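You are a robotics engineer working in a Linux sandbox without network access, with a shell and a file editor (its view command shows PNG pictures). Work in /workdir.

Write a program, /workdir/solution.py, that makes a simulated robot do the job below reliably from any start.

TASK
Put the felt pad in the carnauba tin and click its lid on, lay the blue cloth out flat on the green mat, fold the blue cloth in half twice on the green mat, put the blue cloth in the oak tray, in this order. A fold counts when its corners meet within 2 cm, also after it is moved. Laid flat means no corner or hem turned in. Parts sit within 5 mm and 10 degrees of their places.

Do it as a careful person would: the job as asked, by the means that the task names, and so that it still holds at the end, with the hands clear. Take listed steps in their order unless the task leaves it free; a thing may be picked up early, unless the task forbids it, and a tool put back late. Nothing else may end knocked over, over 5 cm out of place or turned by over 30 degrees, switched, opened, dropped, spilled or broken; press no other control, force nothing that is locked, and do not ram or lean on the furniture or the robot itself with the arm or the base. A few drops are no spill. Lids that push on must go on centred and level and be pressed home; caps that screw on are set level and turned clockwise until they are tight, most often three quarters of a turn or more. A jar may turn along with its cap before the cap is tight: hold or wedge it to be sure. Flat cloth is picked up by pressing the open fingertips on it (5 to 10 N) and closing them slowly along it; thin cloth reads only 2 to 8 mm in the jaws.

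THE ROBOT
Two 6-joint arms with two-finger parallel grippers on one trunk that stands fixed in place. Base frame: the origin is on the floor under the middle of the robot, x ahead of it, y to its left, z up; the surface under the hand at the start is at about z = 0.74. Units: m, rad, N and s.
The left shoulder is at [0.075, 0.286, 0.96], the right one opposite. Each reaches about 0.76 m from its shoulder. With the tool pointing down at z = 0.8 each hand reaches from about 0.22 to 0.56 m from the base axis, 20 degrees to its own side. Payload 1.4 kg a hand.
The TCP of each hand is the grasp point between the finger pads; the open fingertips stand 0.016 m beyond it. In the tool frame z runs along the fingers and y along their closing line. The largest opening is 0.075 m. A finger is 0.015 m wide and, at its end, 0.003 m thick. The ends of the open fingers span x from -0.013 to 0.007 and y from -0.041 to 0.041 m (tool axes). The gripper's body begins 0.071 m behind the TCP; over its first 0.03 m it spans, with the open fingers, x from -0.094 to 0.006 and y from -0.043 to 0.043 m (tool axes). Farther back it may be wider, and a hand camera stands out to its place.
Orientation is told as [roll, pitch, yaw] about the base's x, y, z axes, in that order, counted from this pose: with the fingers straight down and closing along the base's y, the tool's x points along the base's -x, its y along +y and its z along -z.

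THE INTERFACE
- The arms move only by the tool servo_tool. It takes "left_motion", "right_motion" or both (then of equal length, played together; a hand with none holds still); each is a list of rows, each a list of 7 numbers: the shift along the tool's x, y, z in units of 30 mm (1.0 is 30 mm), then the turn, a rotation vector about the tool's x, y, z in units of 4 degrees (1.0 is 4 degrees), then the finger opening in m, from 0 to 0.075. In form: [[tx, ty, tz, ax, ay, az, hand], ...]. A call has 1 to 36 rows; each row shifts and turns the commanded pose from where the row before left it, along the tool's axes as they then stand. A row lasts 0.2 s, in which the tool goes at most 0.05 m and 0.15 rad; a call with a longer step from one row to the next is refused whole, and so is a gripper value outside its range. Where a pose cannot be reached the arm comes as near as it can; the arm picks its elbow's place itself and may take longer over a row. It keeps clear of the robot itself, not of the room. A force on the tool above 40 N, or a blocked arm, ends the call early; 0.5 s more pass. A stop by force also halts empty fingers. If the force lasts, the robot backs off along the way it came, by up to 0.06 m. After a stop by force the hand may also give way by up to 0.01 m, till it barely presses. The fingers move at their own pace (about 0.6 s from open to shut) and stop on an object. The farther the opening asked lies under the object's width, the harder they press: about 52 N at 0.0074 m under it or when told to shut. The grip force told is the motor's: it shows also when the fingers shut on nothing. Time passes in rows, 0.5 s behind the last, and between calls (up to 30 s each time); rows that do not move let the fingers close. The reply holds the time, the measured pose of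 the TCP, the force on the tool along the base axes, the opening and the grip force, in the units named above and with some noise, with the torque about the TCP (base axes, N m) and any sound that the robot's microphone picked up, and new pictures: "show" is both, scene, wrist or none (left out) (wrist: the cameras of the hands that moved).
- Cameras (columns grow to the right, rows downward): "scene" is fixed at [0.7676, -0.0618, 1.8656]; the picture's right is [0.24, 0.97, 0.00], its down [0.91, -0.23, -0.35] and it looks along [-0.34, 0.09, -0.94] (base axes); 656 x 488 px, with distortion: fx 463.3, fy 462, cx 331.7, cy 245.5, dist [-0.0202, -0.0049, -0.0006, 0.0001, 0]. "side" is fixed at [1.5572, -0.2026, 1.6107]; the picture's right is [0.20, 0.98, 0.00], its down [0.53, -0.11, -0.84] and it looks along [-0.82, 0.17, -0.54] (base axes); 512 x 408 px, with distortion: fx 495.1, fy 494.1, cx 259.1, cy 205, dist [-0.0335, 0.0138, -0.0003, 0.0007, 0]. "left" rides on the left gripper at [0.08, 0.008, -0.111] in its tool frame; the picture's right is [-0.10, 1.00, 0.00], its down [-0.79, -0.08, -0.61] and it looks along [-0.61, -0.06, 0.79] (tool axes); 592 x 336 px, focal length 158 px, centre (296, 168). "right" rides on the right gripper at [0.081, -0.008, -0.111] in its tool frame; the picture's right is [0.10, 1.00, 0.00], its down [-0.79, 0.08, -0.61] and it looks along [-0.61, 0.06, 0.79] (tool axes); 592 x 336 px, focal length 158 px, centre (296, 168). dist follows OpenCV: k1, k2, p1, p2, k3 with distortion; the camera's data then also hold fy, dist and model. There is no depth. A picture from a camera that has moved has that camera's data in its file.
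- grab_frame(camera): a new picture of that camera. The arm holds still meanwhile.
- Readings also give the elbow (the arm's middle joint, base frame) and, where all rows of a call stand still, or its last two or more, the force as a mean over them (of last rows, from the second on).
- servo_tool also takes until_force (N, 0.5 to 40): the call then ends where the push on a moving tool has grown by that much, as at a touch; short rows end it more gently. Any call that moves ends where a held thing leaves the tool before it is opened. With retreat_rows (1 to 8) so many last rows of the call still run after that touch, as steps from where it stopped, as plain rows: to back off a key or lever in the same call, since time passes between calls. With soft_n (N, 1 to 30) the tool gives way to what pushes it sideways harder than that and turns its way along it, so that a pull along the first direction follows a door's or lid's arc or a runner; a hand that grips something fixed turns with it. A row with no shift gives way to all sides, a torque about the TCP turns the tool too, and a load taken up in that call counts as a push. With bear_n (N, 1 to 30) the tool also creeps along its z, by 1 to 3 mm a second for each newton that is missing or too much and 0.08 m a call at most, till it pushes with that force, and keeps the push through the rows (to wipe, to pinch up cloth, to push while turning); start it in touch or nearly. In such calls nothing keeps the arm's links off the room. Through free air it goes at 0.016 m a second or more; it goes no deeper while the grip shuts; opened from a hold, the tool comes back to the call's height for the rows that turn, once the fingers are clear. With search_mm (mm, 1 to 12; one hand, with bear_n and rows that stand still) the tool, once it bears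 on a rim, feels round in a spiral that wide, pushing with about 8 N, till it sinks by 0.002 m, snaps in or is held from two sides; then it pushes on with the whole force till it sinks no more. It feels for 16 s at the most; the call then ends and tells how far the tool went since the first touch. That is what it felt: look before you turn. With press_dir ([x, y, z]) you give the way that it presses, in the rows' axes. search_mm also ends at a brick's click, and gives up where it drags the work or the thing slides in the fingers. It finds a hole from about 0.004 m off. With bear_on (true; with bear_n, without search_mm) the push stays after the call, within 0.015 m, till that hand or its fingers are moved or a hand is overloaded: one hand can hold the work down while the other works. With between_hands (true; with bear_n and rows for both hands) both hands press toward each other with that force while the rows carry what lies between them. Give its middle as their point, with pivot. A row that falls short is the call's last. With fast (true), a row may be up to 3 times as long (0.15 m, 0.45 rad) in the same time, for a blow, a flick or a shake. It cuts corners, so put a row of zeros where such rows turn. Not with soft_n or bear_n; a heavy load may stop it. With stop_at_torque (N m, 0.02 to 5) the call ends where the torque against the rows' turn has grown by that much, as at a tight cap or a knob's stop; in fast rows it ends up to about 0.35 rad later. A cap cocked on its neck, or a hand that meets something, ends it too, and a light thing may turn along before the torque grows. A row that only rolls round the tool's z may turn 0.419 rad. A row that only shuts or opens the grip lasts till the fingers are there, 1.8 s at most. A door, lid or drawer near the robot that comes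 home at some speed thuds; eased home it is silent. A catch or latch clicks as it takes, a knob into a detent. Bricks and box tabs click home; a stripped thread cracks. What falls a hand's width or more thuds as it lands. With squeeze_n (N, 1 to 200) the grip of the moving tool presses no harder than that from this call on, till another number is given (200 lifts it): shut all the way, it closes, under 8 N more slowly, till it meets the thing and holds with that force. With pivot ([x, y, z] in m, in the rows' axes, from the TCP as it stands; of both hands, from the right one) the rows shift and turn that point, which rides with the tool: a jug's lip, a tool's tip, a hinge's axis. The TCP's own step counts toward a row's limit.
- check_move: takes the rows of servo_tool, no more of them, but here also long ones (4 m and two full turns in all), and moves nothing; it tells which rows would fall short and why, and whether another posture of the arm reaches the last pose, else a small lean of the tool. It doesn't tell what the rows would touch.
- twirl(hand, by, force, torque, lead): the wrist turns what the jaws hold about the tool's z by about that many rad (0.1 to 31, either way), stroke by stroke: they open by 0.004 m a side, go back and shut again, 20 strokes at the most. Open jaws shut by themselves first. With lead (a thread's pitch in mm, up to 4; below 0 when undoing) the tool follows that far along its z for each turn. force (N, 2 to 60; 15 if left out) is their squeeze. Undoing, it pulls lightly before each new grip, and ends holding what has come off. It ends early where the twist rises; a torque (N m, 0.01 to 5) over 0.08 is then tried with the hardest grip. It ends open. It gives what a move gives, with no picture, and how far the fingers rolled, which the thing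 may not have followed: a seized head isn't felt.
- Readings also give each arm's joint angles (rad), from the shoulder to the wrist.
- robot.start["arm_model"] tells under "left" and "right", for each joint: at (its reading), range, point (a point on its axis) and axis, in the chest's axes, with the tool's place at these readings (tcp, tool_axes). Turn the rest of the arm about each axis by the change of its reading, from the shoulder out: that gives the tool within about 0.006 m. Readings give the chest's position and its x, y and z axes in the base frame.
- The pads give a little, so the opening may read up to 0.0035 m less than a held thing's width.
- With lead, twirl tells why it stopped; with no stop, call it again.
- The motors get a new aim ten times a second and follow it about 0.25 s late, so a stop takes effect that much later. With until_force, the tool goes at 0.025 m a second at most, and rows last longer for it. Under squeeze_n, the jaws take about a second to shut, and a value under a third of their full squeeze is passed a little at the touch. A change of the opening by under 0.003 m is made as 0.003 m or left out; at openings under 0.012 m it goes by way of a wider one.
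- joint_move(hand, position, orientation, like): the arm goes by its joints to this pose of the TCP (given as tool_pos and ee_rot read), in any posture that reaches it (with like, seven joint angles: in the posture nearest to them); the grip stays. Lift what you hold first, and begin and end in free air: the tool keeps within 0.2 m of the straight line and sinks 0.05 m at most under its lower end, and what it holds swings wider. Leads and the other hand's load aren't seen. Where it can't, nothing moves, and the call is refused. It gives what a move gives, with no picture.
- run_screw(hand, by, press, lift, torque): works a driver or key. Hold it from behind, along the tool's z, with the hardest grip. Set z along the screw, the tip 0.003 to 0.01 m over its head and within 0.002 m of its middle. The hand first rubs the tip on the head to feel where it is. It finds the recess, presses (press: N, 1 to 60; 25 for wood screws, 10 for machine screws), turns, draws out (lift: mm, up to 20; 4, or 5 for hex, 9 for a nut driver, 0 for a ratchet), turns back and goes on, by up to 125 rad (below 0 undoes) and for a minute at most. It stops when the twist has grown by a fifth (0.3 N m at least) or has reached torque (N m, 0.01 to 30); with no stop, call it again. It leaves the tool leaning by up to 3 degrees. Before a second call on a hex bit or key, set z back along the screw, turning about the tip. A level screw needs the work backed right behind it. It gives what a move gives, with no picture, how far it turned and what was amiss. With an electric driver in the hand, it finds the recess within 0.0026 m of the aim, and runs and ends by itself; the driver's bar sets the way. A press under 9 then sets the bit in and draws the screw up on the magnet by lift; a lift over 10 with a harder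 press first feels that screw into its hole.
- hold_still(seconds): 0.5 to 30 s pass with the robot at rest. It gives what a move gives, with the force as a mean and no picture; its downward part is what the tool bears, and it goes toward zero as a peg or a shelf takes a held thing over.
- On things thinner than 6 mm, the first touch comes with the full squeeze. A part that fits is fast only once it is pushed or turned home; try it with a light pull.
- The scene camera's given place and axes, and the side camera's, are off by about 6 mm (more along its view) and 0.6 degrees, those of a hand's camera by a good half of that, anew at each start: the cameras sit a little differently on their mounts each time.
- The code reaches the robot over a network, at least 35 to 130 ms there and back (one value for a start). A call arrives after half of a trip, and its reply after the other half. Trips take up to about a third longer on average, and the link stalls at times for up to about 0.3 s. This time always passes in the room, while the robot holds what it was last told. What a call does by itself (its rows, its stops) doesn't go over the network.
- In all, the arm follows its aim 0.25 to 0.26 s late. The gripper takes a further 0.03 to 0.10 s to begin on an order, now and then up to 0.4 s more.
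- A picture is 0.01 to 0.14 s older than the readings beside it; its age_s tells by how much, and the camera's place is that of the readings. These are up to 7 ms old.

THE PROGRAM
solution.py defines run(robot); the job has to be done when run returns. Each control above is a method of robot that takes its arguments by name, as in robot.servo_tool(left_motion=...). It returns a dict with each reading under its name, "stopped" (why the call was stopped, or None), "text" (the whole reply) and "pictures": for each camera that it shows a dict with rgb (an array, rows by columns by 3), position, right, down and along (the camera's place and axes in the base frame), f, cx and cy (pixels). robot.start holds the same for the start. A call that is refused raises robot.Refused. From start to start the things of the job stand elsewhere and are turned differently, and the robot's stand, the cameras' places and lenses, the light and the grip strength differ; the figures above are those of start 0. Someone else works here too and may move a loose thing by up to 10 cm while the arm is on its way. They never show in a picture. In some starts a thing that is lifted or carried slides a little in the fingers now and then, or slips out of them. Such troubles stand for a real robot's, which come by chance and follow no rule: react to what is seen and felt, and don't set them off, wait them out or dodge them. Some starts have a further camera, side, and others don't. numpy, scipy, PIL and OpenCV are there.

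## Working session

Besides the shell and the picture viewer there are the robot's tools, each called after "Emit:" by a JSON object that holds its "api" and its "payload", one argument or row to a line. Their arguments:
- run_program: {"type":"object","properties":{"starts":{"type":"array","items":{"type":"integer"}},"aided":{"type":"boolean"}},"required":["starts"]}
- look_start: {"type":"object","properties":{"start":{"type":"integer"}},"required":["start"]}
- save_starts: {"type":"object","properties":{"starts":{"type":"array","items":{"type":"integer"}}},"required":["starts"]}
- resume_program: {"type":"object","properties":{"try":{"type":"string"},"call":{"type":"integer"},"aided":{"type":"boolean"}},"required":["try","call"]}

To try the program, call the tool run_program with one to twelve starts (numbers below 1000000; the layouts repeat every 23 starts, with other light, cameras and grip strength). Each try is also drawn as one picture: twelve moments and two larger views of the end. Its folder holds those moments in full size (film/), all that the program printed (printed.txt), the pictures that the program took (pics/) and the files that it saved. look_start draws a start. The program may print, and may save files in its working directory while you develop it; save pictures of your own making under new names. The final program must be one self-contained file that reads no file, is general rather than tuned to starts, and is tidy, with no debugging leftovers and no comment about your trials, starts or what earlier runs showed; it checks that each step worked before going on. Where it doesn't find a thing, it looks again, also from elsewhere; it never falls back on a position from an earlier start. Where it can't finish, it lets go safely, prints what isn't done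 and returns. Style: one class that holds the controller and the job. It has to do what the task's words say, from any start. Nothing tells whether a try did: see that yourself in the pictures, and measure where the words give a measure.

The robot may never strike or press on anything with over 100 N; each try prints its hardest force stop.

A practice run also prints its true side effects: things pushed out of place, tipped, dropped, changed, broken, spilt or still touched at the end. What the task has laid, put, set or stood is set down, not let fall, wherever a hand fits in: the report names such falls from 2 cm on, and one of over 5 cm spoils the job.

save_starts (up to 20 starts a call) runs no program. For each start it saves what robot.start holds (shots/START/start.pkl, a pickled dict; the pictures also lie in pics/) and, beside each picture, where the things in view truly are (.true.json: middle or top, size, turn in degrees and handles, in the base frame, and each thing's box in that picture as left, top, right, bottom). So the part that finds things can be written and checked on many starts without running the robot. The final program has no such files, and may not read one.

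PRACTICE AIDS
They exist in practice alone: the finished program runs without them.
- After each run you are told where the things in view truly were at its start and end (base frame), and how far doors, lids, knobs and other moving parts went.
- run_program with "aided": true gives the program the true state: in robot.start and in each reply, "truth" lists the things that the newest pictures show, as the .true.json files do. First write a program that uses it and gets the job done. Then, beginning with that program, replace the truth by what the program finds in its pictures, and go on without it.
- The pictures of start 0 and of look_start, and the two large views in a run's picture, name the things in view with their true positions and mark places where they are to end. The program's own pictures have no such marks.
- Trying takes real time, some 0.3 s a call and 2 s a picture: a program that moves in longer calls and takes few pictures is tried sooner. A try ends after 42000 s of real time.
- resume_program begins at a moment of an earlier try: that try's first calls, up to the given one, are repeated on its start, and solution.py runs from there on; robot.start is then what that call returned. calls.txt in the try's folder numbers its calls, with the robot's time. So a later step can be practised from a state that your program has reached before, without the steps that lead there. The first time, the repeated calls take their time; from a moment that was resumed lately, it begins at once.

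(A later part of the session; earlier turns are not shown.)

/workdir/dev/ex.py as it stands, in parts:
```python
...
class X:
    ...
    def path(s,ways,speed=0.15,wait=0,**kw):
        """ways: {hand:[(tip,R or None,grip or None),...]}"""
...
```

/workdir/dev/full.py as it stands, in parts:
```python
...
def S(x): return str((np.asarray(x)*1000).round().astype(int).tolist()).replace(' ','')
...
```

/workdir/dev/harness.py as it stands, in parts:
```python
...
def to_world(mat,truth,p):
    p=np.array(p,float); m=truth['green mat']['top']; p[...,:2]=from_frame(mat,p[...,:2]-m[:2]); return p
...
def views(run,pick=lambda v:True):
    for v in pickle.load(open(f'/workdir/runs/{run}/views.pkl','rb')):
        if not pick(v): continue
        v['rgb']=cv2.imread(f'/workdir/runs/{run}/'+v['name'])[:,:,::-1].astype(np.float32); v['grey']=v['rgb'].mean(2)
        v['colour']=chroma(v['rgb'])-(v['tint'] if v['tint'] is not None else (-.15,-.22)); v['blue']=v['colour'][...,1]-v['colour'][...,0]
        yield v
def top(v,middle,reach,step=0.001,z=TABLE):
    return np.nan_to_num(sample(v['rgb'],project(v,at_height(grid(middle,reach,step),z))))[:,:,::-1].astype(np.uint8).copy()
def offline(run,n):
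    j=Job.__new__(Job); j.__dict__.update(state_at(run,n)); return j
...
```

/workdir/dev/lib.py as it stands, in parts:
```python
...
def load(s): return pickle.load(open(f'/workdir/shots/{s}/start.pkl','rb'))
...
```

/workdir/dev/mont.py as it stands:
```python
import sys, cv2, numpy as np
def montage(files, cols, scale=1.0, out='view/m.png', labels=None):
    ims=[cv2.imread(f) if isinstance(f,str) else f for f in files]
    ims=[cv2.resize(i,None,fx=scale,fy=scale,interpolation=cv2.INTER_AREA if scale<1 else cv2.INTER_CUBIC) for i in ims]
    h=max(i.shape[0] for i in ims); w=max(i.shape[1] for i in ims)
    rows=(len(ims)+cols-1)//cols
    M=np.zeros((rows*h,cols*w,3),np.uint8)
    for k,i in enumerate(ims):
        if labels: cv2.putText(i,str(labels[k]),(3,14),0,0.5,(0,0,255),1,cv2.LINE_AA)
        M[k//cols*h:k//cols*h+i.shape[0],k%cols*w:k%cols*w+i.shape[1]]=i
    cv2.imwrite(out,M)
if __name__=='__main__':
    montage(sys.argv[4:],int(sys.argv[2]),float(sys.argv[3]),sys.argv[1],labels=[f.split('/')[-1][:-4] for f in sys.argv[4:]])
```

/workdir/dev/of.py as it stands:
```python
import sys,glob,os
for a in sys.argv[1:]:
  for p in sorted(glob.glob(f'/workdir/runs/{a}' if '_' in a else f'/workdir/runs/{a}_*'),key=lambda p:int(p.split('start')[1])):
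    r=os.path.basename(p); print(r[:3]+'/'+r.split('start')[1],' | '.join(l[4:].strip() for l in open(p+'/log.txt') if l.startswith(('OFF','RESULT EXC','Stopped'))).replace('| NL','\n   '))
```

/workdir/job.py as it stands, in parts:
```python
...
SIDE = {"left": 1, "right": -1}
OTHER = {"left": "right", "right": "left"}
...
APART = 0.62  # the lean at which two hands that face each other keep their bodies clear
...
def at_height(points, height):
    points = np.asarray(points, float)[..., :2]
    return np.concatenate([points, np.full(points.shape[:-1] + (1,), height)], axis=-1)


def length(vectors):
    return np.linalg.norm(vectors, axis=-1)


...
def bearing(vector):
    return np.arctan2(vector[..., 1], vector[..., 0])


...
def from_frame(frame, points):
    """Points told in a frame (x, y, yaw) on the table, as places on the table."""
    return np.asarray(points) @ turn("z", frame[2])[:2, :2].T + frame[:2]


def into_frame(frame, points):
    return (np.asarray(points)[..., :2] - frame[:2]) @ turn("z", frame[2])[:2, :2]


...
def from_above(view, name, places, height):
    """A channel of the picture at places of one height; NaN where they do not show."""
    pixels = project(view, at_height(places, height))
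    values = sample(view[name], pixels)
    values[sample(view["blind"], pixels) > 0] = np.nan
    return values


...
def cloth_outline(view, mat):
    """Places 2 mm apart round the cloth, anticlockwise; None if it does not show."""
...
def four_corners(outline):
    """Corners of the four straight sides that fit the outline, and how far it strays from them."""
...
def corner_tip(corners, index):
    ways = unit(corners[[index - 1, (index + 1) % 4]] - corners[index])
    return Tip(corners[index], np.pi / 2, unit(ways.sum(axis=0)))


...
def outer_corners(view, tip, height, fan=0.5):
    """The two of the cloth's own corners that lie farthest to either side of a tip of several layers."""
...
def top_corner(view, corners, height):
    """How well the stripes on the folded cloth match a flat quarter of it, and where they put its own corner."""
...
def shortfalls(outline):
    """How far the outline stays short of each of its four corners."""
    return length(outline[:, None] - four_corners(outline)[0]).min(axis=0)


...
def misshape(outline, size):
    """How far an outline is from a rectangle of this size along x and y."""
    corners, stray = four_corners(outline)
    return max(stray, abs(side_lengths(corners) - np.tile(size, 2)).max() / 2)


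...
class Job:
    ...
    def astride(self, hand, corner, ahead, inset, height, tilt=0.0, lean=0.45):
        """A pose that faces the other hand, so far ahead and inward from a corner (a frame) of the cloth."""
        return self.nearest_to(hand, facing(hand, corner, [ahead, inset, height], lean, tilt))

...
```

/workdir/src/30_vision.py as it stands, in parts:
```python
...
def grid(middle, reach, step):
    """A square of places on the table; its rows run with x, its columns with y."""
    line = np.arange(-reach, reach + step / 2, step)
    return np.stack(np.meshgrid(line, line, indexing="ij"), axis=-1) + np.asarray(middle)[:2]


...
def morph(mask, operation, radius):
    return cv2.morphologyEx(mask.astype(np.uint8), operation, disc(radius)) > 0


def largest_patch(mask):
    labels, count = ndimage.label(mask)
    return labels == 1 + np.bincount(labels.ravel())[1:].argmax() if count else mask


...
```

```bash
cd /workdir; python dev/of.py 201 | sed 's/ | / /g'; grep -H "passed its limit" runs/201_*/log.txt | cut -c1-260
```

```text
201/2 t94 [0,0,18] xH28% ~0ao41% 30ai59% 20ao62% 3~ai18(../52u.) 26C18(../51u.) 30+ai20(../54u.) 28C20(../54u.) 30Uo14(22o./23o.) 18C11(../19o.) FP7 NP6 FP5 NP4 FP5 NP4 
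    #321 t581 z[2,11,4,18] 0.96 sk17 mid l-3 r3 f1 #344 [[-2,-10,19],[42,-48,0]] m8 sw #351  m8 s [[-50,-39,0],[10,-3,18]] l2.9/8 [18,13] [20,17] r2.8/8 e [[-5,4]] t0.2 #403 saw 26 n92 s[-2,-3] =64/64 [[-44,-46,0],[10,-20,5],[7,-21,13]] the corners of the cloth do not meet xH23% 0H37% 03ai23(.30o/.30o) 30C18(.33o/..) 16C14(.26o/..) LT EXC Exception('cap')
201/4 t127 [0,0,18] xH26% ~3ai49% 10ao31(.76u/.22u) Q33(73u21u/..) 03ao31(55u./..) 40C32(72u./..) 1~Uo64(../96o34o) 1xao68% 03ai15(38u./..) 14C15(44u./..) 12ao18(48u./..) 26C18(52u./..) 12Ui29(40o40o/50o.) 03+ao43(../46u.) 12+ai19(../32o.) 27C17 NP8 FP6 
    #408 t745 z[1,1,6,15] 0.98 sk-4 mid l2 r0 f1 #430 [[0,2,2],[-2,9,10]] m3 sw #437  m7 s [[-10,-3,9],[-1,0,1]] l2.9/8 [29,8] [22,25] r2.7/8 e [[3,-3]] t0.2 #495 saw 21 n81 s[2,-15] =26/26 [[-5,2,1],[19,-7,7],[12,6,9]] the corners of the cloth do not meet LT EXC Exception('cap')
201/5 t106 [0,0,18] xH36% 2~ao46% 10+ai42% ~H34% 2~ai65(105u24o/.29u) 21ao37(.44o/..) Q37(52o24o/..) 10ao10(25o./..) 14C8(18o./.16o) FP7(16o./.19u) NP6(../.17u) FP7(../.16u) NP5 
    #293 t534 z[5,1,11,14] 0.97 sk7 mid l4 r6 f1 #312 [] m52 the first fold is crooked 23ai7 NP6 FP6 NP6 FP6 
    #369 t679 z[5,1,1,13] 0.98 sk2 mid l4 r4 f1 #391 [[1,12,1],[1,-2,8]] m4 sw #398  m4 s [[2,2,9],[-13,2,1]] l2.8/13 [19,20] [24,19] r2.8/13 e [[1,0]] t0.2 #451 saw 10 n88 s[-9,-7] =8/20 [[2,1,5],[2,-2,20],[3,-7,19]] STOW li 9 li 9 w3.1/11 #478 saw 14 n92 s[-5,-5] =9/22 [[1,0,7],[-3,-3,20],[-2,-9,20]] DONE t879
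201/7 t98 [0,0,18] ~H37% ~0ai50% 30ao23(../30o19u) FP29(../46o.) 16C28(../43o.) NP3 FP3 NP3 
    #196 t339 z[4,1,1,1] 0.98 sk7 mid l1 r1 f1 #218 [[-1,2,0],[4,-5,3]] m4 sw #225  m6 s [[5,3,3],[2,-1,2]] l2.7/14 [26,14] [22,18] r2.7/14 e [[1,2]] t0.2 #277 saw 11 n93 s[10,-2] =17/19 [[5,3,1],[15,8,9],[9,11,10]] STOW li 16 w3.1/14 #298 saw 10 n90 s[0,6] =7/12 [[2,0,1],[4,-2,11],[-2,2,11]] DONE t526
201/9 t94 [0,0,18] 3H32% ~1ai38% 01ao66% x1?ai35% 20ao45(../16o.) 30?ai33% 0H39% 03ai54(.25o/..) 12ao14 NP5 FP6 
    #291 t539 z[8,10,1,1] 0.98 sk0 midWAD l1 r-2 f1 #310 [] m60 the first fold is crooked 03ai19(50u./..) 18C18(46o./..) FP15(42u./..) 12Ui29(45o45o/..) 03+ao14 NP6 FP4 
    #423 t785 z[7,10,4,8] 0.97 sk0 mid l-1 r5 f1 #445 [[2,-4,7],[2,1,14]] m5 sw #452  m5 s [[-1,3,15],[4,2,6]] l2.8/13 [29,16] [24,25] r2.8/8 e [[-1,1]] t0.1 #507 saw 15 n90 s[-3,3] =11/15 [[-4,5,3],[8,3,13],[0,8,11]] STOW li 11 w3.4/15 #528 saw 14 n94 s[-3,4] =8/11 [[-3,0,3],[4,-2,10],[-3,0,11]] DONE t965
201/12 t97 [0,0,18] x?H28% 3~ao54% 0~ai33(39u./59o.) Q26(../40u61o) 30ai7 NP5 FP3 
    #193 t347 z[4,13,2,3] 0.98 sk0 midWAD l-1 r-2 f1 #211 [] m57 the first fold is crooked 30ai5 NP3 
    #239 t430 z[5,13,2,3] 0.98 sk-5 mid l2 r-1 f1 #261 [[1,1,5],[-1,9,14]] m5 sw #268  m4 s [[-9,1,13],[-1,0,5]] l2.9/8 [21,20] [17,26] r9.5/32 e [[1,1]] t0.1 #325 saw 26 n93 s[10,-2] =24/25 [[-4,0,5],[15,-15,0],[14,-13,8]] the corners of the cloth do not meet xH26% 3+H33% 3~ai57% 01ao23(38u./35o.) NP13(../46o.) 19C14(../47o.) 32ai17(../51o.) 25C17(../53o.) 32Uo24(50o./36o24o) LT EXC Exception('cap')
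201/15 t96 [0,0,18] 3H40% 32+ao42% 1H43% 1xai65(78u./49u.) 23+ao29 10+ai24(16o./..) NP24(.21o/..) FP18 NP11 23+Ui35(33o42o/..) 10ao21 14C21(19u./..) NP7(16u./..) FP6 
    #338 t582 z[6,20,6,1] 0.98 sk3 mid l-5 r6 f1 #360 [[-11,-5,18],[10,-10,4]] m10 sw #367  m11 s [[9,8,2],[3,-10,19]] l3.0/7 [17,9] [21,23] r3.0/7 e [[5,-1]] t0.2 #422 saw 24 n91 s[-4,0] =20/20 [[8,8,3],[19,-6,4],[13,-8,13]] the corners of the cloth do not meet xH22% 2H13% xH28% x2ai44% LT EXC Exception('cap')
201/17 t94 [0,0,18] 3H36% 32ao65(25u./94u23u) 21+ai21(36u./..) NP9 FP6 
    #169 t288 z[2,1,7,14] 0.98 sk1 mid l-6 r-1 f1 #193 [] m59 the first fold is crooked 21ai11 NP8 FP5 NP3 
    #245 t411 z[2,1,6,15] 0.98 sk2 midWAD l-2 r1 f1 #264 [] m59 the first fold is crooked 21ai7 NP5 FP4 
    #302 t509 z[2,1,6,14] 0.98 sk0 mid l-1 r0 f1 #323 [[-3,-1,13],[0,1,2]] m5 sw #330  m4 s [[-2,1,1],[2,-4,13]] l2.9/8 [29,12] [23,16] r2.9/8 e [[3,-1]] t0.1 #386 saw 11 n85 s[-5,0] =17/18 [[-4,1,2],[13,-2,0],[5,-2,10]] STOW li 19 li 17 w1.8/3 #413 saw 19 n89 s[8,1] =17/18 [[-3,-1,1],[10,-13,-3],[-1,-11,4]] DONE t708
201/18 t96 [0,0,18] 2H39% ~1ai40(39o97o/..) 30+ao8 NP3 FP4 
    #177 t275 z[1,1,1,3] 0.98 sk-2 mid l0 r4 f1 #199 [[2,1,3],[3,-2,2]] m6 sw #206  m7 s [[2,3,2],[0,2,3]] l2.9/7 [28,14] [21,25] r2.9/8 e [[-1,0]] t0.1 #257 saw 24 n75 s[-7,-5] =24/24 [[-1,6,1],[15,-9,1],[-4,7,4]] the corners of the cloth do not meet xH21% 2H22% ~1ai65% 30+ao23(22o52o/..) 23!C23(22o53o/..) 21C22(18u46o/..) 20!C21(18u46o/..) 10C22(17u44o/..) 30+ao28(20u44u/21o.) 21Uo29(.24u/29o26o) 30ai13(17o./..) NP8 FP8 12C5 
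    #475 t784 z[8,11,5,1] 0.97 sk-7 mid l4 r-1 f1 #498 [[8,9,2],[-5,9,17]] m6 sw #505  m4 s [[-10,-3,18],[-8,8,4]] l2.9/8 [28,26] [13,19] r2.9/7 e [[-2,2]] t0.1 #561 saw 13 n83 s[1,-2] =20/20 [[-4,0,8],[3,-1,11],[-12,-14,7]] STOW li 21 w3.7/15 #583 saw 11 n84 s[7,-4] =24/24 [[-2,-2,0],[0,-8,1],[-15,-19,-5]] DONE t968
201/20 t91 [0,0,18] 2H39% xxai52% 30ao8 FP7 NP5 FP9 NP4 FP7 21ai8 NP5 FP6 NP3 FP5 
    #247 t447 z[6,1,1,1] 0.99 sk3 mid l2 r0 f1 #270 [[2,-5,1],[-1,-3,4]] m3 sw #277  m3 s [[3,0,5],[5,0,1]] l2.8/7 [27,26] [25,15] r3.1/12 e [[1,-1]] t0.3 #333 saw 8 n84 s[-6,6] =18/19 [[3,-1,4],[17,-6,3],[10,-10,11]] STOW li 19 li 19 w3.1/8 #360 saw 19 n89 s[3,6] =19/19 [[2,-2,3],[18,-8,1],[14,-7,5]] DONE t641
201/21 t90 [0,0,18] ~?H34% 2~ao41% 10+ai12 NP6 FP5 
    #171 t272 z[4,1,1,1] 0.98 sk-8 midWAD l-19 r-4 f1 #189 [] m60 the first fold is crooked 10+ai10 NP5 
    #229 t377 z[7,2,2,1] 0.98 sk-2 mid l-1 r-1 f1 #253 [[-3,-1,2],[-1,5,2]] m7 sw #260  m9 s [[-5,0,2],[1,-4,2]] l2.9/8 [26,16] [23,19] r2.9/9 e [[0,5]] t0.2 #310 saw 10 n82 s[-3,-3] =14/14 [[-4,0,2],[9,-4,1],[4,-5,7]] STOW li 13 li 14 w1.8/52 #338 saw 15 n91 s[-5,3] =13/13 [[-5,0,1],[5,-8,4],[-4,-6,6]] DONE t580
201/22 t91 [0,0,18] 3?H24% 2?H37% 3~ao63% 01ai14 NP6 FP4 
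    #181 t292 z[4,6,3,12] 0.97 sk1 mid l-2 r-1 f1 #204 [[0,-6,13],[0,-1,6]] m13 sw #211  m9 s [[1,0,6],[6,-1,14]] l2.9/8 [23,19] [19,28] r2.9/8 e [[0,-3]] t0.3 #264 saw 10 n94 s[-12,-4] =9/18 [[1,0,4],[7,-6,4],[1,-1,18]] STOW li 10 w4.0/19 #288 saw 16 n82 s[-5,-1] =13/20 [[1,-3,4],[3,-12,5],[-7,-9,16]] DONE t473
runs/201_start12/log.txt:#292 t522+1.8 scoop l[0.301 0.023 0.772] F[-1  0  0] w74.8 g0 stopped in row 5 (left hand): the force on the tool passed its limit at 46 N (the readings are from after the stop); the commanded pose is now the measured one stops so far:
runs/201_start22/log.txt:#231 t378+1.3 scoop l[0.366 0.023 0.772] F[1 0 1] w74.9 g0 stopped in row 4 (left hand): the force on the tool passed its limit at 40 N (the readings are from after the stop); the commanded pose is now the measured one stops so far: 1,
runs/201_start5/log.txt:#418 t769+1.7 scoop l[ 0.344 -0.027  0.772] F[-1  0  1] w75.0 g0 stopped in row 6 (left hand): the force on the tool passed its limit at 40 N (the readings are from after the stop); the commanded pose is now the measured one stops so fa
```

```bash
cd /workdir && cat dev/tv.py dev/gv.py; ls runs/201_start18/v | tail -28 | tr '\n' ' '; for r in 12 22 5; do grep -h "passed its limit" -B4 -A3 runs/201_start$r/log.txt | cut -c1-130; echo; done
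```

```text
import sys; sys.path.insert(0,'/workdir/dev')
from gv import *
import glob
L=[];N=[]
for p in sorted(sum([glob.glob(f'/workdir/runs/{n}_*') for n in sys.argv[1:]],[])):
    r=os.path.basename(p)
    for v in views(r,lambda v:v['tag']=='f2'):
        t=to_world(v['mat'],v['truth'],v['truth']['blue cloth']['own_corners'])
        if length(t[:,:2].mean(0)-v['tray'][:2])<.16:
            L.append(close(v,300)); N.append(r[:3]+'/'+r.split('start')[1]+' %.0f/%.0f'%(length(t[:,None,:2]-t[:,:2]).max()*1000,length(t[:,None]-t).max()*1000))
montage(L,5,1,labels=N)
# rows of wrist crops + scene close-ups: gv.py regex cols size runs...
import sys; sys.path.insert(0,'/workdir/dev')
from harness import *
from mont import montage
def close(v,S,reach=None):
    c=to_world(v['mat'],v['truth'],v['truth']['blue cloth']['own_corners']) if 'blue cloth' in v['truth'] else []; o=cloth_outline(v,v['mat'])
    if o is None: o=rectangle(v['mat'],.6)
    m=(o.min(0)+o.max(0))/2; r=reach or np.ptp(o,axis=0).max()/2+.02
    im=top(v,m,r,2*r/(S-1))[:S,:S].copy()
    for p in c: cv2.circle(im,tuple(int(x) for x in ((p[:2]-m+r)/(2*r)*S)[::-1]),2,(0,0,255),-1)
    return im
def cell(v,S): return close(v,S) if v['camera']=='scene' else cv2.resize(v['rgb'][60:220,216:376,::-1].astype(np.uint8),(S,S),interpolation=cv2.INTER_CUBIC)
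if __name__=='__main__':
    S=int(sys.argv[3]); L=[(cell(v,S),f"{r[:3]}/{r.split('start')[1]}:{v['n']}") for r in sys.argv[4:] for v in views(r,lambda v:re.fullmatch(sys.argv[1],v['tag']))]
    montage([x[0] for x in L],int(sys.argv[2]),1,labels=[x[1] for x in L])
428_scene_see_cloth.png 446_scene_see_cloth.png 457_scene_see_cloth.png 467_scene_see_cloth.png 475_scene_see_cloth.png 480_left_pinch_middles.png 481_right_pinch_middles.png 491_left_pinch_middles.png 492_right_pinch_middles.png 498_scene_see_cloth.png 505_scene_see_cloth.png 509_right_see_corner.png 524_left_see_corner.png 528_left_ar.png 533_left_ar.png 538_right_see_corner.png 543_right_ar.png 548_right_ar.png 551_left_see_corner.png 552_right_see_corner.png 556_left_ar.png 557_right_ar.png 561_scene_see_cloth.png 562_scene_views_of.png 568_scene_see_cloth.png 583_scene_see_cloth.png 584_scene_views_of.png 595_scene_views_of.png #285 t516+0.8 scoop l[0.301 0.093 0.781] F[2 0 0] w74.8 g0 
#288 t518+2.5 scoop l[0.298 0.023 0.777] F[0 0 0] w74.8 g0 
#289 t520+1.1 settle l[0.298 0.024 0.774] F[-3  2  5] w74.8 g0 
#290 t520+1.0 settle l[0.298 0.024 0.773] F[-3  3  6] w74.8 g0 
#292 t522+1.8 scoop l[0.301 0.023 0.772] F[-1  0  0] w74.8 g0 stopped in row 5 (left hand): the force on the tool passed its limit
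#293 t523+0.8 aim_here l[0.3   0.022 0.772] F[ 0  0 -1] w74.8 g0  stops so far: 1, the hardest at 46 N
#294 t524+0.9 aim_here r[ 0.333 -0.036  0.793] F[1 1 0] w4.5 g4  stops so far: 1, the hardest at 46 N
#295 t526+2.2 scoop l[0.308 0.055 0.753] F[0 0 0] w7.6 g0  stops so far: 1, the hardest at 46 N

#224 t372+1.3 take_end r[ 0.387 -0.028  0.794] F[-3 -2  0] w6.8 g3 
#225 t373+0.8 scoop l[0.35  0.09  0.782] F[1 0 0] w74.9 g0 
#228 t375+2.3 scoop l[0.353 0.027 0.779] F[-1  1  1] w74.9 g0 
#229 t376+1.0 settle l[0.351 0.027 0.772] F[-1  1  1] w74.9 g0 
#231 t378+1.3 scoop l[0.366 0.023 0.772] F[1 0 1] w74.9 g0 stopped in row 4 (left hand): the force on the tool passed its limit at
#232 t378+0.8 aim_here l[0.366 0.023 0.772] F[-1  0  0] w74.9 g0  stops so far: 1, the hardest at 40 N
#233 t379+0.7 aim_here r[ 0.388 -0.027  0.794] F[0 0 0] w6.8 g3  stops so far: 1, the hardest at 40 N
#234 t382+2.7 scoop l[0.36  0.052 0.755] F[ 0 -1  1] w7.2 g0  stops so far: 1, the hardest at 40 N

#411 t763+0.9 sweep r[ 0.35  -0.092  0.759] F[ 0  0 -2] w3.9 g20 
#412 t764+1.4 take_end r[ 0.361 -0.077  0.794] F[-2 -2  1] w3.9 g20 
#413 t765+0.8 scoop l[0.328 0.052 0.778] F[ 1 -2  0] w75.0 g0 
#416 t767+2.4 scoop l[ 0.326 -0.021  0.773] F[0 2 0] w75.0 g0 
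#418 t769+1.7 scoop l[ 0.344 -0.027  0.772] F[-1  0  1] w75.0 g0 stopped in row 6 (left hand): the force on the tool passed its li
#419 t770+0.8 aim_here l[ 0.343 -0.027  0.772] F[-1  0  0] w75.0 g0  stops so far: 1, the hardest at 40 N
#420 t771+0.8 aim_here r[ 0.364 -0.077  0.794] F[-1  0  0] w3.9 g20  stops so far: 1, the hardest at 40 N
#421 t773+2.7 scoop l[0.337 0.011 0.753] F[0 0 0] w8.4 g0  stops so far: 1, the hardest at 40 N
```

```bash
cd /workdir && cat > dev/t3.py <<'E'
from harness import *
import glob
def lt(h,p):
    z=p[:3,2]; return 'lean%.2f tilt%.2f'%(np.arcsin(-SIDE[h]*z[1]),np.arctan2(z[0],-z[2]))
for p in sorted(glob.glob('/workdir/runs/201_*')):
    run=os.path.basename(p); V=pickle.load(open(p+'/views.pkl','rb'))
    for v in V:
        if v.get('label')=='gap':
            h=v['camera']; H=v['hands']; print(run[9:],v['n'],h[0],'x%.3f'%H[h][0,3],(H[OTHER[h]]-H[h])[:3,3].round(3),lt(h,H[h]),'|',lt(OTHER[h],H[OTHER[h]]))
j=offline('201_start12',285)
for x in (.28,.3,.33):
  for y in (-.15,0):
    print(x,y,lt('right',j.astride('right',np.array([x,y-.08,0]),.05,.034,.052,-.4,APART)),lt('left',j.astride('left',np.array([x,y+.08,0]),.04,.035,.045,-.35,APART)))
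E
cd dev; python t3.py
```

```text
12 291 l x0.298 [ 0.035 -0.06   0.019] lean0.35 tilt0.70 | lean0.48 tilt-0.36
12 307 r x0.315 [0.012 0.048 0.012] lean0.25 tilt0.73 | lean0.42 tilt-0.38
15 390 l x0.330 [ 0.039 -0.053  0.022] lean0.37 tilt0.68 | lean0.49 tilt-0.33
15 404 r x0.337 [0.016 0.044 0.013] lean0.22 tilt0.74 | lean0.40 tilt-0.40
17 351 l x0.317 [ 0.03  -0.061  0.02 ] lean0.35 tilt0.70 | lean0.48 tilt-0.35
17 365 r x0.329 [0.017 0.053 0.014] lean0.24 tilt0.74 | lean0.42 tilt-0.38
18 225 l x0.317 [ 0.032 -0.06   0.021] lean0.35 tilt0.69 | lean0.48 tilt-0.35
18 239 r x0.326 [0.014 0.045 0.014] lean0.24 tilt0.74 | lean0.40 tilt-0.39
18 528 l x0.315 [ 0.034 -0.054  0.02 ] lean0.35 tilt0.69 | lean0.48 tilt-0.36
18 543 r x0.335 [0.011 0.044 0.012] lean0.24 tilt0.74 | lean0.41 tilt-0.38
2 371 l x0.296 [ 0.036 -0.056  0.02 ] lean0.37 tilt0.69 | lean0.48 tilt-0.35
2 385 r x0.310 [0.012 0.044 0.015] lean0.23 tilt0.73 | lean0.40 tilt-0.40
20 301 l x0.338 [ 0.032 -0.053  0.022] lean0.34 tilt0.70 | lean0.47 tilt-0.37
20 315 r x0.350 [0.012 0.051 0.015] lean0.26 tilt0.73 | lean0.43 tilt-0.36
21 278 l x0.323 [ 0.038 -0.057  0.021] lean0.36 tilt0.68 | lean0.48 tilt-0.35
21 292 r x0.343 [0.004 0.051 0.012] lean0.23 tilt0.74 | lean0.40 tilt-0.39
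22 230 l x0.351 [ 0.037 -0.054  0.022] lean0.37 tilt0.68 | lean0.48 tilt-0.34
22 246 r x0.361 [0.013 0.042 0.014] lean0.24 tilt0.74 | lean0.40 tilt-0.39
4 462 l x0.317 [ 0.038 -0.06   0.019] lean0.37 tilt0.69 | lean0.48 tilt-0.34
4 477 r x0.336 [0.007 0.051 0.015] lean0.23 tilt0.74 | lean0.41 tilt-0.38
5 417 l x0.326 [ 0.036 -0.055  0.021] lean0.36 tilt0.69 | lean0.48 tilt-0.36
5 433 r x0.333 [0.022 0.049 0.014] lean0.25 tilt0.73 | lean0.42 tilt-0.38
7 245 l x0.322 [ 0.034 -0.061  0.021] lean0.35 tilt0.70 | lean0.48 tilt-0.35
7 259 r x0.324 [0.023 0.047 0.014] lean0.25 tilt0.74 | lean0.42 tilt-0.38
9 475 l x0.295 [ 0.034 -0.06   0.022] lean0.34 tilt0.70 | lean0.47 tilt-0.35
9 489 r x0.303 [0.02  0.047 0.013] lean0.26 tilt0.74 | lean0.42 tilt-0.37
0.28 -0.15 lean0.62 tilt-0.40 lean0.62 tilt-0.35
0.28 0 lean0.62 tilt-0.40 lean0.62 tilt-0.35
0.3 -0.15 lean0.62 tilt-0.40 lean0.62 tilt-0.35
0.3 0 lean0.62 tilt-0.40 lean0.62 tilt-0.35
0.33 -0.15 lean0.62 tilt-0.40 lean0.62 tilt-0.35
0.33 0 lean0.62 tilt-0.40 lean0.62 tilt-0.35
```

```bash
cd /workdir && cat > dev/cw.py <<'E'
# cw.py run n1 n2 ... : rectified close-ups around the true corners nearest to the camera
import sys; sys.path.insert(0,'/workdir/dev')
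from gv import *
def crop(v,m,r=.05,S=300,z=TABLE+.004,mark=True):
    c=to_world(v['mat'],v['truth'],v['truth']['blue cloth']['own_corners']); im=top(v,m,r,2*r/(S-1),z)[:S,:S].copy(); cam=v['pose'][:3,3]
    for p in c*mark:
        q=cam+(p-cam)*(z-cam[2])/(p[2]-cam[2]); cv2.circle(im,tuple(int(x) for x in ((q[:2]-m+r)/(2*r)*S)[::-1]),2,(0,0,255),-1)
    return im
if __name__=='__main__':
    L=[];N=[]
    for a in sys.argv[2:]:
        n,k=a.split(':')
        for v in views(sys.argv[1],lambda v:v['n']==int(n)):
            c=to_world(v['mat'],v['truth'],v['truth']['blue cloth']['own_corners']); L.append(crop(v,c[int(k),:2])); N.append(a+' z%d'%(1000*(c[int(k),2]-TABLE)))
    montage(L,5,1,labels=N)
E
python dev/cw.py 201_start18 475:3 480:3 491:3 498:3 505:3 524:3 556:3 561:3 568:3 583:3
```

```text
(no output)
```

View /workdir/view/m.png

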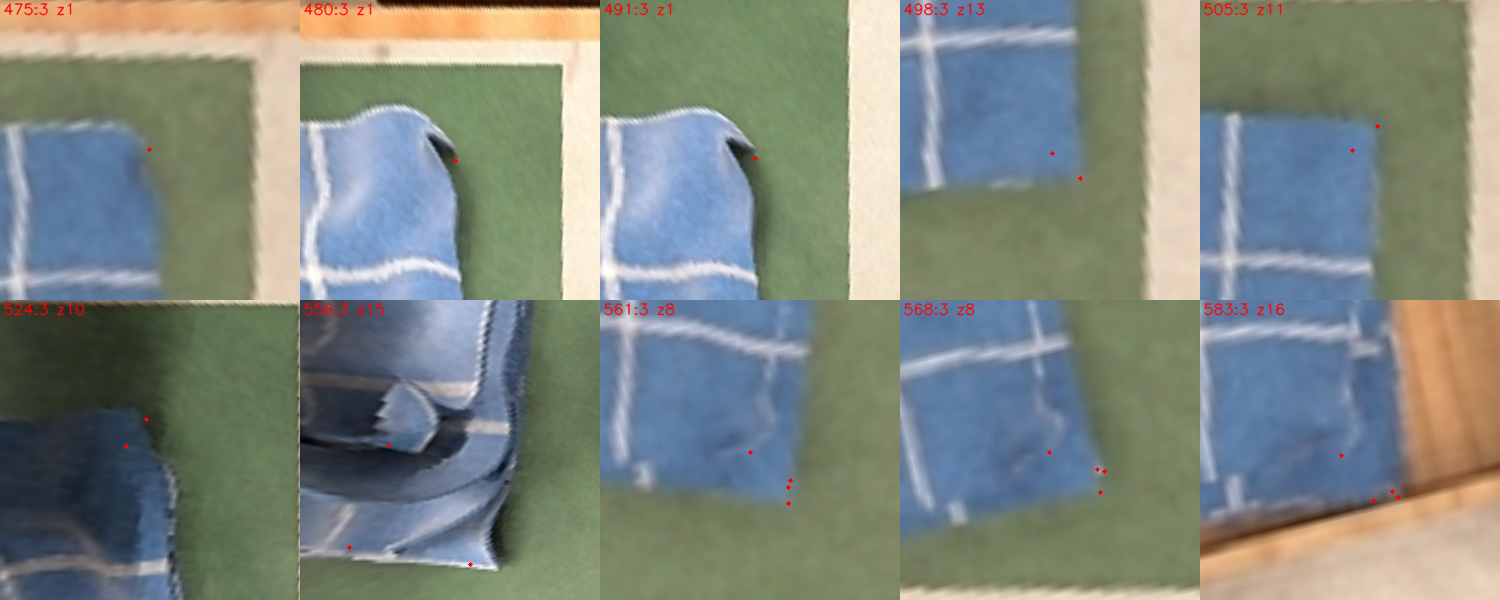

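```bash
cd /workdir && cat > dev/t5.py <<'E'
import sys,glob; sys.path.insert(0,'/workdir/dev')
from cw import *
from full import S
R=[];L=[];N=[]
for p in sorted(sum((glob.glob(f'/workdir/runs/{a}_*') for a in sys.argv[1:]),[])):
  r=os.path.basename(p); V=pickle.load(open(p+'/views.pkl','rb')); G=lambda x:next(views(r,lambda v:v['name']==x['name']))
  T=lambda v:to_world(v['mat'],v['truth'],v['truth']['blue cloth']['own_corners'])
  for k,v in enumerate(V):
    if v['tag']=='pinch_middles' and V[k-1]['camera']=='scene': flat,wr=V[k-1],v
    if v['tag']=='f2' and V[k-1]['camera']!='scene' and V[k-1].get('label')=='lay':
        v=G(v); t=T(v); o=cloth_outline(v,v['mat'])
        if misshape(o,(CLOTH/2,CLOTH/2))>.03 or length(t[:,None,:2]-t[:,:2]).max()>.07: continue
        f=G(flat); of=cloth_outline(f,f['mat']); cf=four_corners(of)[0]; tf=T(f); i=length(tf[:,:2]-cf[3]).argmin()
        w=G(wr); e=outer_corners(w,corner_tip(cf,3),TABLE+.003)
        c=four_corners(o)[0]; c=np.roll(c,-length(c-t.mean(0)[:2]).argmin(),axis=0); neat,tp=top_corner(v,c,TABLE+.008)
        res=into_frame(np.r_[tp,bearing(c[0]-c[2])-np.pi/4],t[i])
        R.append((res.sum(),'%s res%s z%d flat%s sh%.0f we%.0f'%(r[1:3]+'/'+r[9:],S(res),1000*(t[i,2]-TABLE),S(tf[i]-at_height(cf[3],TABLE)),1000*shortfalls(of)[3],1000*length(e[0]-e[1])),crop(w,cf[3]+[.02,-.02],.04,180)))
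R.sort(key=lambda r:r[0])
for r in R: print(r[1])
montage([r[2] for r in R],8,1,labels=[' '.join(r[1].split()[1:3]) for r in R])
E
python dev/t5.py 189 196 198 201
```

```text
98/11 res[-21,-8] z22 flat[11,-3,16] sh5 we29
98/16 res[-17,-6] z25 flat[3,-8,17] sh7 we43
96/10 res[-21,-2] z21 flat[-4,-2,9] sh1 we4
01/18 res[-12,-4] z8 flat[7,-2,1] sh8 we18
89/12 res[-11,-5] z13 flat[-1,-4,2] sh4 we9
98/1 res[-2,-8] z21 flat[5,-5,15] sh8 we27
96/22 res[-9,1] z23 flat[3,1,1] sh4 we5
01/20 res[-4,-4] z13 flat[-3,-2,1] sh3 we0
96/3 res[-6,0] z21 flat[-3,-3,13] sh2 we26
98/19 res[-7,1] z25 flat[0,1,6] sh3 we7
96/8 res[-2,-4] z10 flat[-1,-4,1] sh5 we5
98/13 res[-4,0] z21 flat[1,-4,12] sh4 we16
98/8 res[-4,0] z19 flat[4,-4,18] sh5 we26
89/16 res[-2,-2] z15 flat[0,0,1] sh2 we9
98/14 res[-7,3] z12 flat[-2,-2,1] sh3 we17
01/15 res[0,-2] z20 flat[2,-3,6] sh6 we2
01/7 res[-1,-1] z11 flat[0,-4,1] sh5 we6
89/1 res[0,-2] z20 flat[0,-3,13] sh4 we23
96/19 res[1,-2] z10 flat[-6,-4,1] sh4 we3
98/6 res[-2,1] z8 flat[5,-3,4] sh8 we14
01/18 res[-3,2] z7 flat[2,2,1] sh4 we4
01/2 res[-1,0] z14 flat[2,0,4] sh4 we4
98/3 res[-2,2] z20 flat[0,-2,7] sh4 we11
01/5 res[1,-2] z21 flat[-1,-5,1] sh5 we14
96/10 res[0,-1] z6 flat[3,3,2] sh4 we23
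89/21 res[1,-2] z15 flat[-1,0,5] sh3 we4
01/17 res[0,1] z13 flat[-5,-4,6] sh1 we6
96/0 res[-6,8] z14 flat[-1,1,6] sh2 we3
96/2 res[1,1] z11 flat[-2,-2,3] sh4 we3
96/17 res[2,-1] z16 flat[2,-1,8] sh3 we6
96/14 res[0,2] z7 flat[1,-1,1] sh4 we13
01/4 res[6,-1] z10 flat[-2,0,1] sh2 we6
96/14 res[0,4] z11 flat[-2,-1,3] sh4 we16
01/21 res[2,3] z8 flat[-3,-2,2] sh4 we1
96/19 res[0,5] z3 flat[-4,0,3] sh3 we4
01/12 res[2,4] z9 flat[-3,0,3] sh3 we3
01/9 res[5,1] z12 flat[0,-1,10] sh3 we3
98/1 res[2,4] z13 flat[1,-3,9] sh6 we5
96/0 res[3,4] z1 flat[-4,-2,1] sh3 we8
01/22 res[4,5] z19 flat[-2,2,4] sh2 we12
89/15 res[4,5] z11 flat[0,-1,1] sh5 we6
96/9 res[7,6] z13 flat[-6,-2,7] sh3 we6
```

View /workdir/view/m.png

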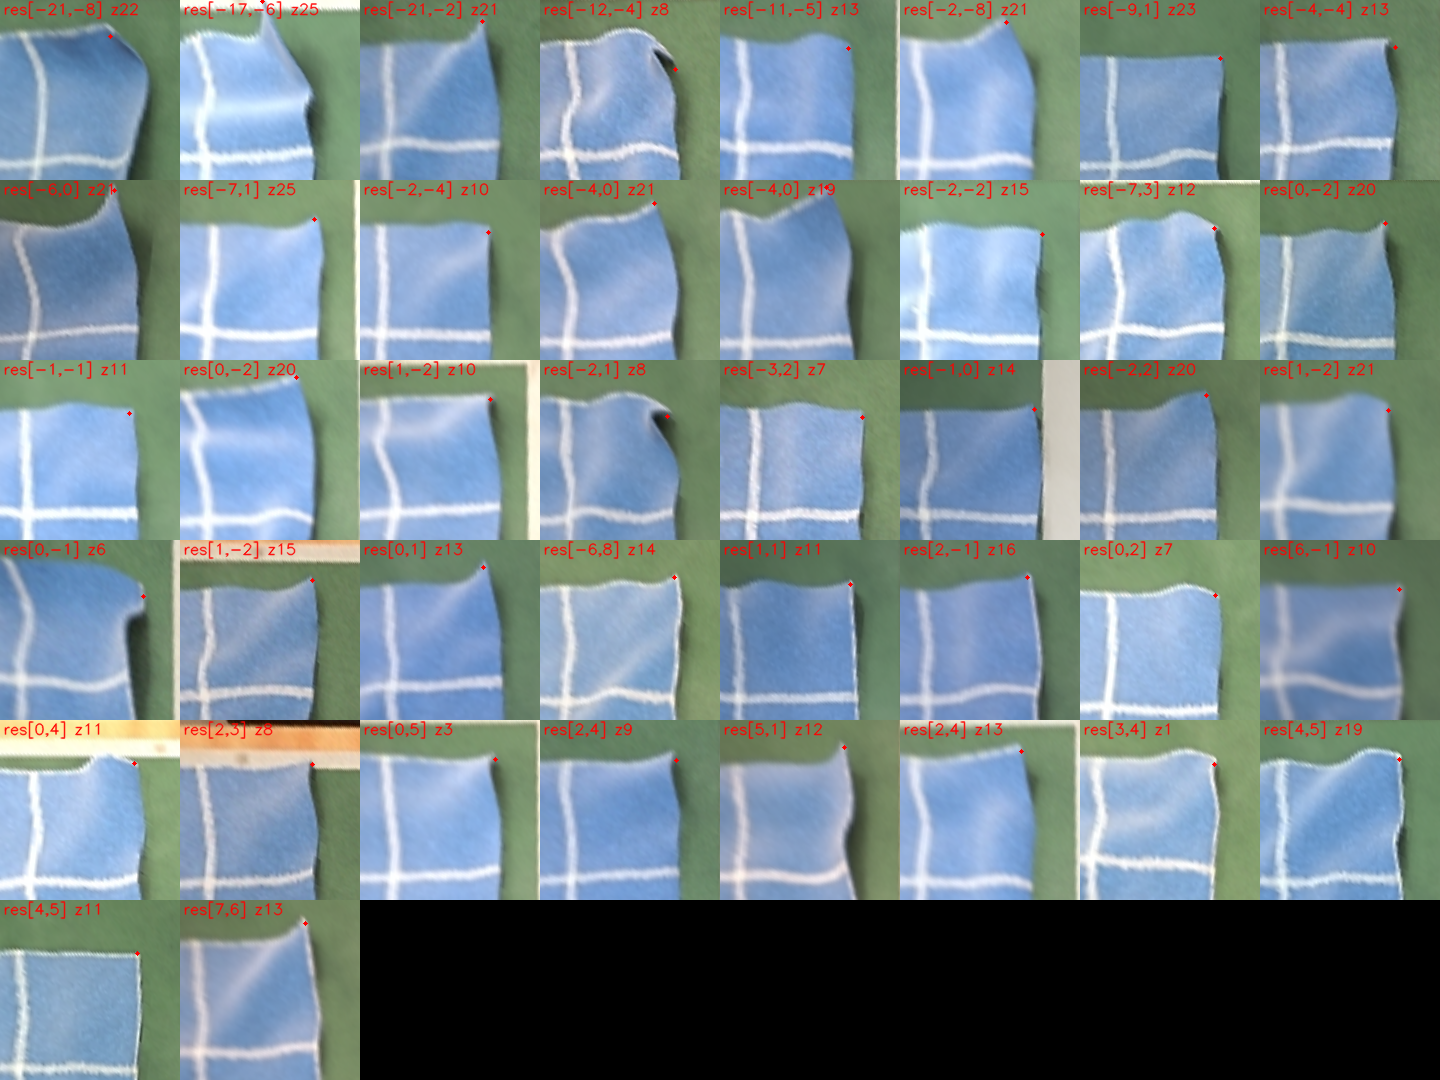

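```bash
cd /workdir && cat src/30_vision.py | sed -n 1,75p && cat > dev/t6.py <<'E'
import sys,glob; sys.path.insert(0,'/workdir/dev')
from cw import *
from full import S
def curl(view,corners,index):
    tip=corner_tip(corners,index); F=np.r_[tip.place,bearing(tip.inward)-np.pi/4]
    g=grid([.04,.04],.08,.001); m=largest_patch(morph(from_above(view,'blue',from_frame(F,g),TABLE+.002)>.7*BLUE,cv2.MORPH_CLOSE,3))
    hems=np.array([np.median(m.argmax(0)[80:130]),np.median(m.argmax(1)[80:130])])/1000-.04
    return length(outer_corners(view,tip,TABLE+.002)-from_frame(F,hems)).max()
R=[]
for p in sorted(sum((glob.glob(f'/workdir/runs/{a}_*') for a in sys.argv[1:]),[])):
  r=os.path.basename(p); V=pickle.load(open(p+'/views.pkl','rb')); G=lambda x:next(views(r,lambda v:v['name']==x['name']))
  T=lambda v:to_world(v['mat'],v['truth'],v['truth']['blue cloth']['own_corners'])
  for k,v in enumerate(V):
    if v['tag']=='pinch_middles' and V[k-1]['camera']=='scene':
        f=G(V[k-1]); cf=four_corners(cloth_outline(f,f['mat']))[0]; tf=T(f); I=length(tf[:,None,:2]-cf).argmin(0); W=[G(V[k+1]),G(V[k])]
        row=dict(r=r[1:3]+'/'+r[9:],curl=np.array([curl(W[i//2],cf,i) for i in range(4)]),z=tf[I,2]-TABLE); R.append(row)
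    if v['tag']=='f1' and v['truth']['blue cloth']['lies_open']<.6: row['f1']=T(v)[I]
    if v['tag']=='f2' and V[k-1].get('label')=='lay': row['f2']=T(v)[I]
pickle.dump(R,open('/workdir/dev/C.pkl','wb'))
for x in R:
    if 'f1' in x:
        t=x['f1']; u=x.get('f2'); print(x['r'],S(x['curl']),S(x['z']),S([length((t[0]-t[1])[:2]),length((t[2]-t[3])[:2])]),'' if u is None else '%s/%s'%(S(length(u[:,None,:2]-u[:,:2]).max()),S(length(u[:,None]-u).max())))
E
python dev/t6.py 189 196 198 201
```

```text
# ---------------------------------------------------------------- pictures

def camera_pose(picture):
    axes = np.array([picture["right"], picture["down"], picture["along"]]).T
    return pose_of(picture["position"], Rotation.from_matrix(axes).as_matrix())


def distorted(view, flat):
    k1, k2, p1, p2, k3 = view["dist"]
    x, y = flat[..., 0], flat[..., 1]
    r2 = x * x + y * y
    scale = 1 + r2 * (k1 + r2 * (k2 + r2 * k3))
    return np.stack([x * scale + 2 * p1 * x * y + p2 * (r2 + 2 * x * x),
                     y * scale + 2 * p2 * x * y + p1 * (r2 + 2 * y * y)], axis=-1)


def project(view, points):
    local = carried(np.linalg.inv(view["pose"]), points)
    flat = local[..., :2] / np.maximum(local[..., 2:], 1e-3)
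    return (distorted(view, flat) if view["dist"].any() else flat) * view["focal"] + view["centre"]


def sight_lines(view, pixels):
    """Rays through the pixels, in the camera's axes."""
    seen = (np.asarray(pixels, float) - view["centre"]) / view["focal"]
    flat = seen.copy()
    for _ in range(4 if view["dist"].any() else 0):
        flat += seen - distorted(view, flat)
    return at_height(flat, 1.0)


def on_plane(view, pixels, height):
    rays = sight_lines(view, pixels) @ view["pose"][:3, :3].T
    origin = view["pose"][:3, 3]
    return (origin + rays * (height - origin[2]) / np.minimum(rays[..., 2:], -1e-3))[..., :2]


def sample(image, pixels):
    """The image at a 2-D array of pixel places; NaN outside of it."""
    return cv2.remap(image.astype(np.float32), pixels.astype(np.float32), None, cv2.INTER_LINEAR,
                     borderMode=cv2.BORDER_CONSTANT, borderValue=(np.nan,) * 4)


def grid(middle, reach, step):
    """A square of places on the table; its rows run with x, its columns with y."""
    line = np.arange(-reach, reach + step / 2, step)
    return np.stack(np.meshgrid(line, line, indexing="ij"), axis=-1) + np.asarray(middle)[:2]


def pixel_grid(view):
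    return np.moveaxis(np.indices(view["rgb"].shape[:2])[::-1], 0, -1)


def chroma(rgb):
    """Logarithms of red and of blue against green."""
    logs = np.log(cv2.GaussianBlur(rgb, (0, 0), 0.7) + 6)
    return logs[..., ::2] - logs[..., 1:2]


def disc(radius):
    return cv2.getStructuringElement(cv2.MORPH_ELLIPSE, (2 * int(radius) + 1,) * 2)


def morph(mask, operation, radius):
    return cv2.morphologyEx(mask.astype(np.uint8), operation, disc(radius)) > 0


def largest_patch(mask):
    labels, count = ndimage.label(mask)
    return labels == 1 + np.bincount(labels.ravel())[1:].argmax() if count else mask


def outlines(mask):
    found = cv2.findContours(mask.astype(np.uint8), cv2.RETR_EXTERNAL, cv2.CHAIN_APPROX_NONE)[0]
    return [line[:, 0].astype(float) for line in sorted(found, key=len, reverse=True)]
89/1 [8,9,14,14] [1,7,8,13] [4,3] 15/20
89/12 [10,13,5,7] [1,6,5,2] [6,1] 14/18
89/15 [4,19,3,5] [4,2,4,1] [4,4] 11/13
89/16 [46,10,9,5] [7,1,1,1] [4,6] 15/19
89/17 [13,5,5,9] [4,1,3,1] [4,3] 
89/2 [11,10,3,10] [1,10,2,7] [3,3] 163/163
89/21 [9,8,18,7] [4,6,1,5] [4,9] 6/14
89/4 [27,14,6,8] [9,5,1,6] [4,15] 
89/6 [23,15,13,6] [1,3,7,1] [15,5] 139/139
96/0 [7,2,8,11] [3,2,7,1] [11,21] 62/62
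96/0 [11,9,6,4] [1,5,7,6] [1,4] 22/26
96/10 [8,9,17,14] [1,10,13,9] [6,4] 27/28
96/10 [13,21,9,18] [1,17,1,2] [11,5] 36/36
96/14 [11,5,6,15] [1,1,3,3] [3,0] 30/30
96/14 [7,15,14,13] [4,1,11,1] [4,1] 26/26
96/17 [4,6,6,10] [2,1,2,8] [2,2] 17/17
96/19 [12,15,4,8] [1,9,3,3] [23,23] 51/51
96/19 [12,25,10,7] [3,16,11,1] [16,2] 37/39
96/2 [8,6,9,5] [7,1,10,3] [2,7] 13/14
96/22 [14,8,16,4] [12,1,14,1] [3,6] 25/25
96/3 [4,7,20,17] [1,1,15,13] [54,159] 
96/3 [8,14,5,19] [6,12,8,13] [14,18] 34/35
96/8 [17,10,3,6] [1,2,2,1] [13,5] 31/31
96/9 [4,4,23,13] [2,5,19,7] [3,13] 11/16
98/0 [34,9,4,11] [1,12,1,8] [5,14] 
98/1 [4,6,12,9] [1,4,6,9] [1,1] 17/20
98/1 [14,4,14,18] [1,5,7,15] [1,2] 14/21
98/11 [4,11,16,8] [1,7,1,6] [3,10] 
98/11 [7,5,8,20] [1,2,1,16] [11,24] 32/33
98/13 [6,8,10,14] [1,2,7,12] [3,5] 15/24
98/14 [23,9,18,19] [1,1,11,1] [20,13] 19/19
98/16 [11,15,10,27] [1,1,4,17] [2,2] 31/31
98/19 [13,7,24,4] [1,5,19,6] [4,13] 24/31
98/3 [7,6,16,11] [1,5,6,7] [1,9] 10/20
98/4 [15,7,12,3] [10,7,3,5] [10,18] 
98/5 [6,7,7,21] [5,8,1,14] [14,13] 140/140
98/6 [7,8,17,17] [5,1,11,4] [2,3] 14/16
98/8 [5,4,10,21] [1,6,4,18] [19,2] 31/33
01/12 [7,18,6,3] [5,13,2,3] [9,1] 24/25
01/15 [14,7,25,7] [1,6,20,6] [14,12] 20/20
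01/17 [8,4,16,12] [1,2,14,6] [1,3] 17/18
01/18 [15,17,3,6] [1,1,3,1] [4,2] 24/24
01/18 [11,14,2,18] [8,11,5,1] [10,12] 20/20
01/2 [18,11,41,3] [11,2,18,4] [64,10] 64/64
01/20 [6,3,8,21] [1,6,1,1] [3,5] 18/19
01/21 [11,19,8,4] [7,1,2,2] [5,3] 14/14
01/22 [7,4,9,8] [6,3,12,4] [1,6] 9/18
01/4 [7,29,9,4] [6,15,1,1] [9,2] 26/26
01/5 [11,11,33,14] [13,5,1,1] [2,12] 8/20
01/7 [4,10,8,5] [1,4,1,1] [6,2] 17/19
01/9 [4,5,14,9] [4,8,7,10] [2,4] 11/15
```

```bash
cd /workdir && python - <<'E'
s=open('dev/t6.py').read()
s=s.replace("R=[]\n","def curl(view,corners,index):\n    e=outer_corners(view,corner_tip(corners,index),TABLE+.003); return length(e[0]-e[1])\nR=[]\n",1)
s=s[:s.index("for x in R:")]+'''for x in sorted(R,key=lambda x:x['curl'][[0,3]].max()):
    if 'f1' in x:
        t=x['f1']; u=x.get('f2'); print(x['r'],S(x['curl'][[0,3]]),S([length((t[0]-t[1])[:2]),length((t[2]-t[3])[:2])]),'' if u is None else '%s/%s'%(S(length(u[:,None,:2]-u[:,:2]).max()),S(length(u[:,None]-u).max())),end=' | ')
'''
open('dev/t6.py','w').write(s)
E
python dev/t6.py 189 196 198 201
```

```text
89/21 [3,4] [4,9] 6/14 | 98/0 [2,4] [5,14]  | 96/22 [1,5] [3,6] 25/25 | 98/1 [6,5] [1,1] 17/20 | 01/20 [6,0] [3,5] 18/19 | 89/4 [0,6] [4,15]  | 96/10 [6,4] [6,4] 27/28 | 96/9 [4,6] [3,13] 11/16 | 01/17 [5,6] [1,3] 17/18 | 01/7 [4,6] [6,2] 17/19 | 96/17 [3,6] [2,2] 17/17 | 98/11 [6,6] [3,10]  | 01/4 [6,6] [9,2] 26/26 | 98/19 [4,7] [4,13] 24/31 | 01/12 [7,3] [9,1] 24/25 | 01/9 [7,3] [2,4] 11/15 | 01/21 [8,1] [5,3] 14/14 | 96/0 [5,8] [11,21] 62/62 | 89/15 [9,6] [4,4] 11/13 | 89/12 [6,9] [6,1] 14/18 | 89/16 [5,9] [4,6] 15/19 | 96/2 [10,3] [2,7] 13/14 | 96/19 [11,3] [16,2] 37/39 | 89/2 [11,2] [3,3] 163/163 | 98/3 [7,11] [1,9] 10/20 | 01/22 [7,12] [1,6] 9/18 | 01/18 [13,4] [4,2] 24/24 | 96/19 [13,4] [23,23] 51/51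 | 96/14 [7,13] [4,1] 26/26 | 01/15 [13,2] [14,12] 20/20 | 01/2 [14,4] [64,10] 64/64 | 98/6 [5,14] [2,3] 14/16 | 89/17 [13,15] [4,3]  | 98/13 [4,16] [3,5] 15/24 | 96/14 [9,16] [3,0] 30/30 | 96/0 [17,3] [1,4] 22/26 | 98/4 [17,6] [10,18]  | 01/18 [6,18] [10,12] 20/20 | 01/5 [20,14] [2,12] 8/20 | 89/1 [6,23] [4,3] 15/20 | 96/10 [14,23] [11,5] 36/36 | 89/6 [25,6] [15,5] 139/139 | 96/8 [25,5] [13,5] 31/31 | 96/3 [7,26] [14,18] 34/35 | 98/8 [4,26] [19,2] 31/33 | 96/3 [8,26] [54,159]  | 98/1 [11,27] [1,2] 14/21 | 98/11 [6,29] [11,24] 32/33 | 98/14 [35,17] [20,13] 19/19 | 98/5 [6,37] [14,13] 140/140 | 98/16 [14,43] [2,2] 31/31 | 
```

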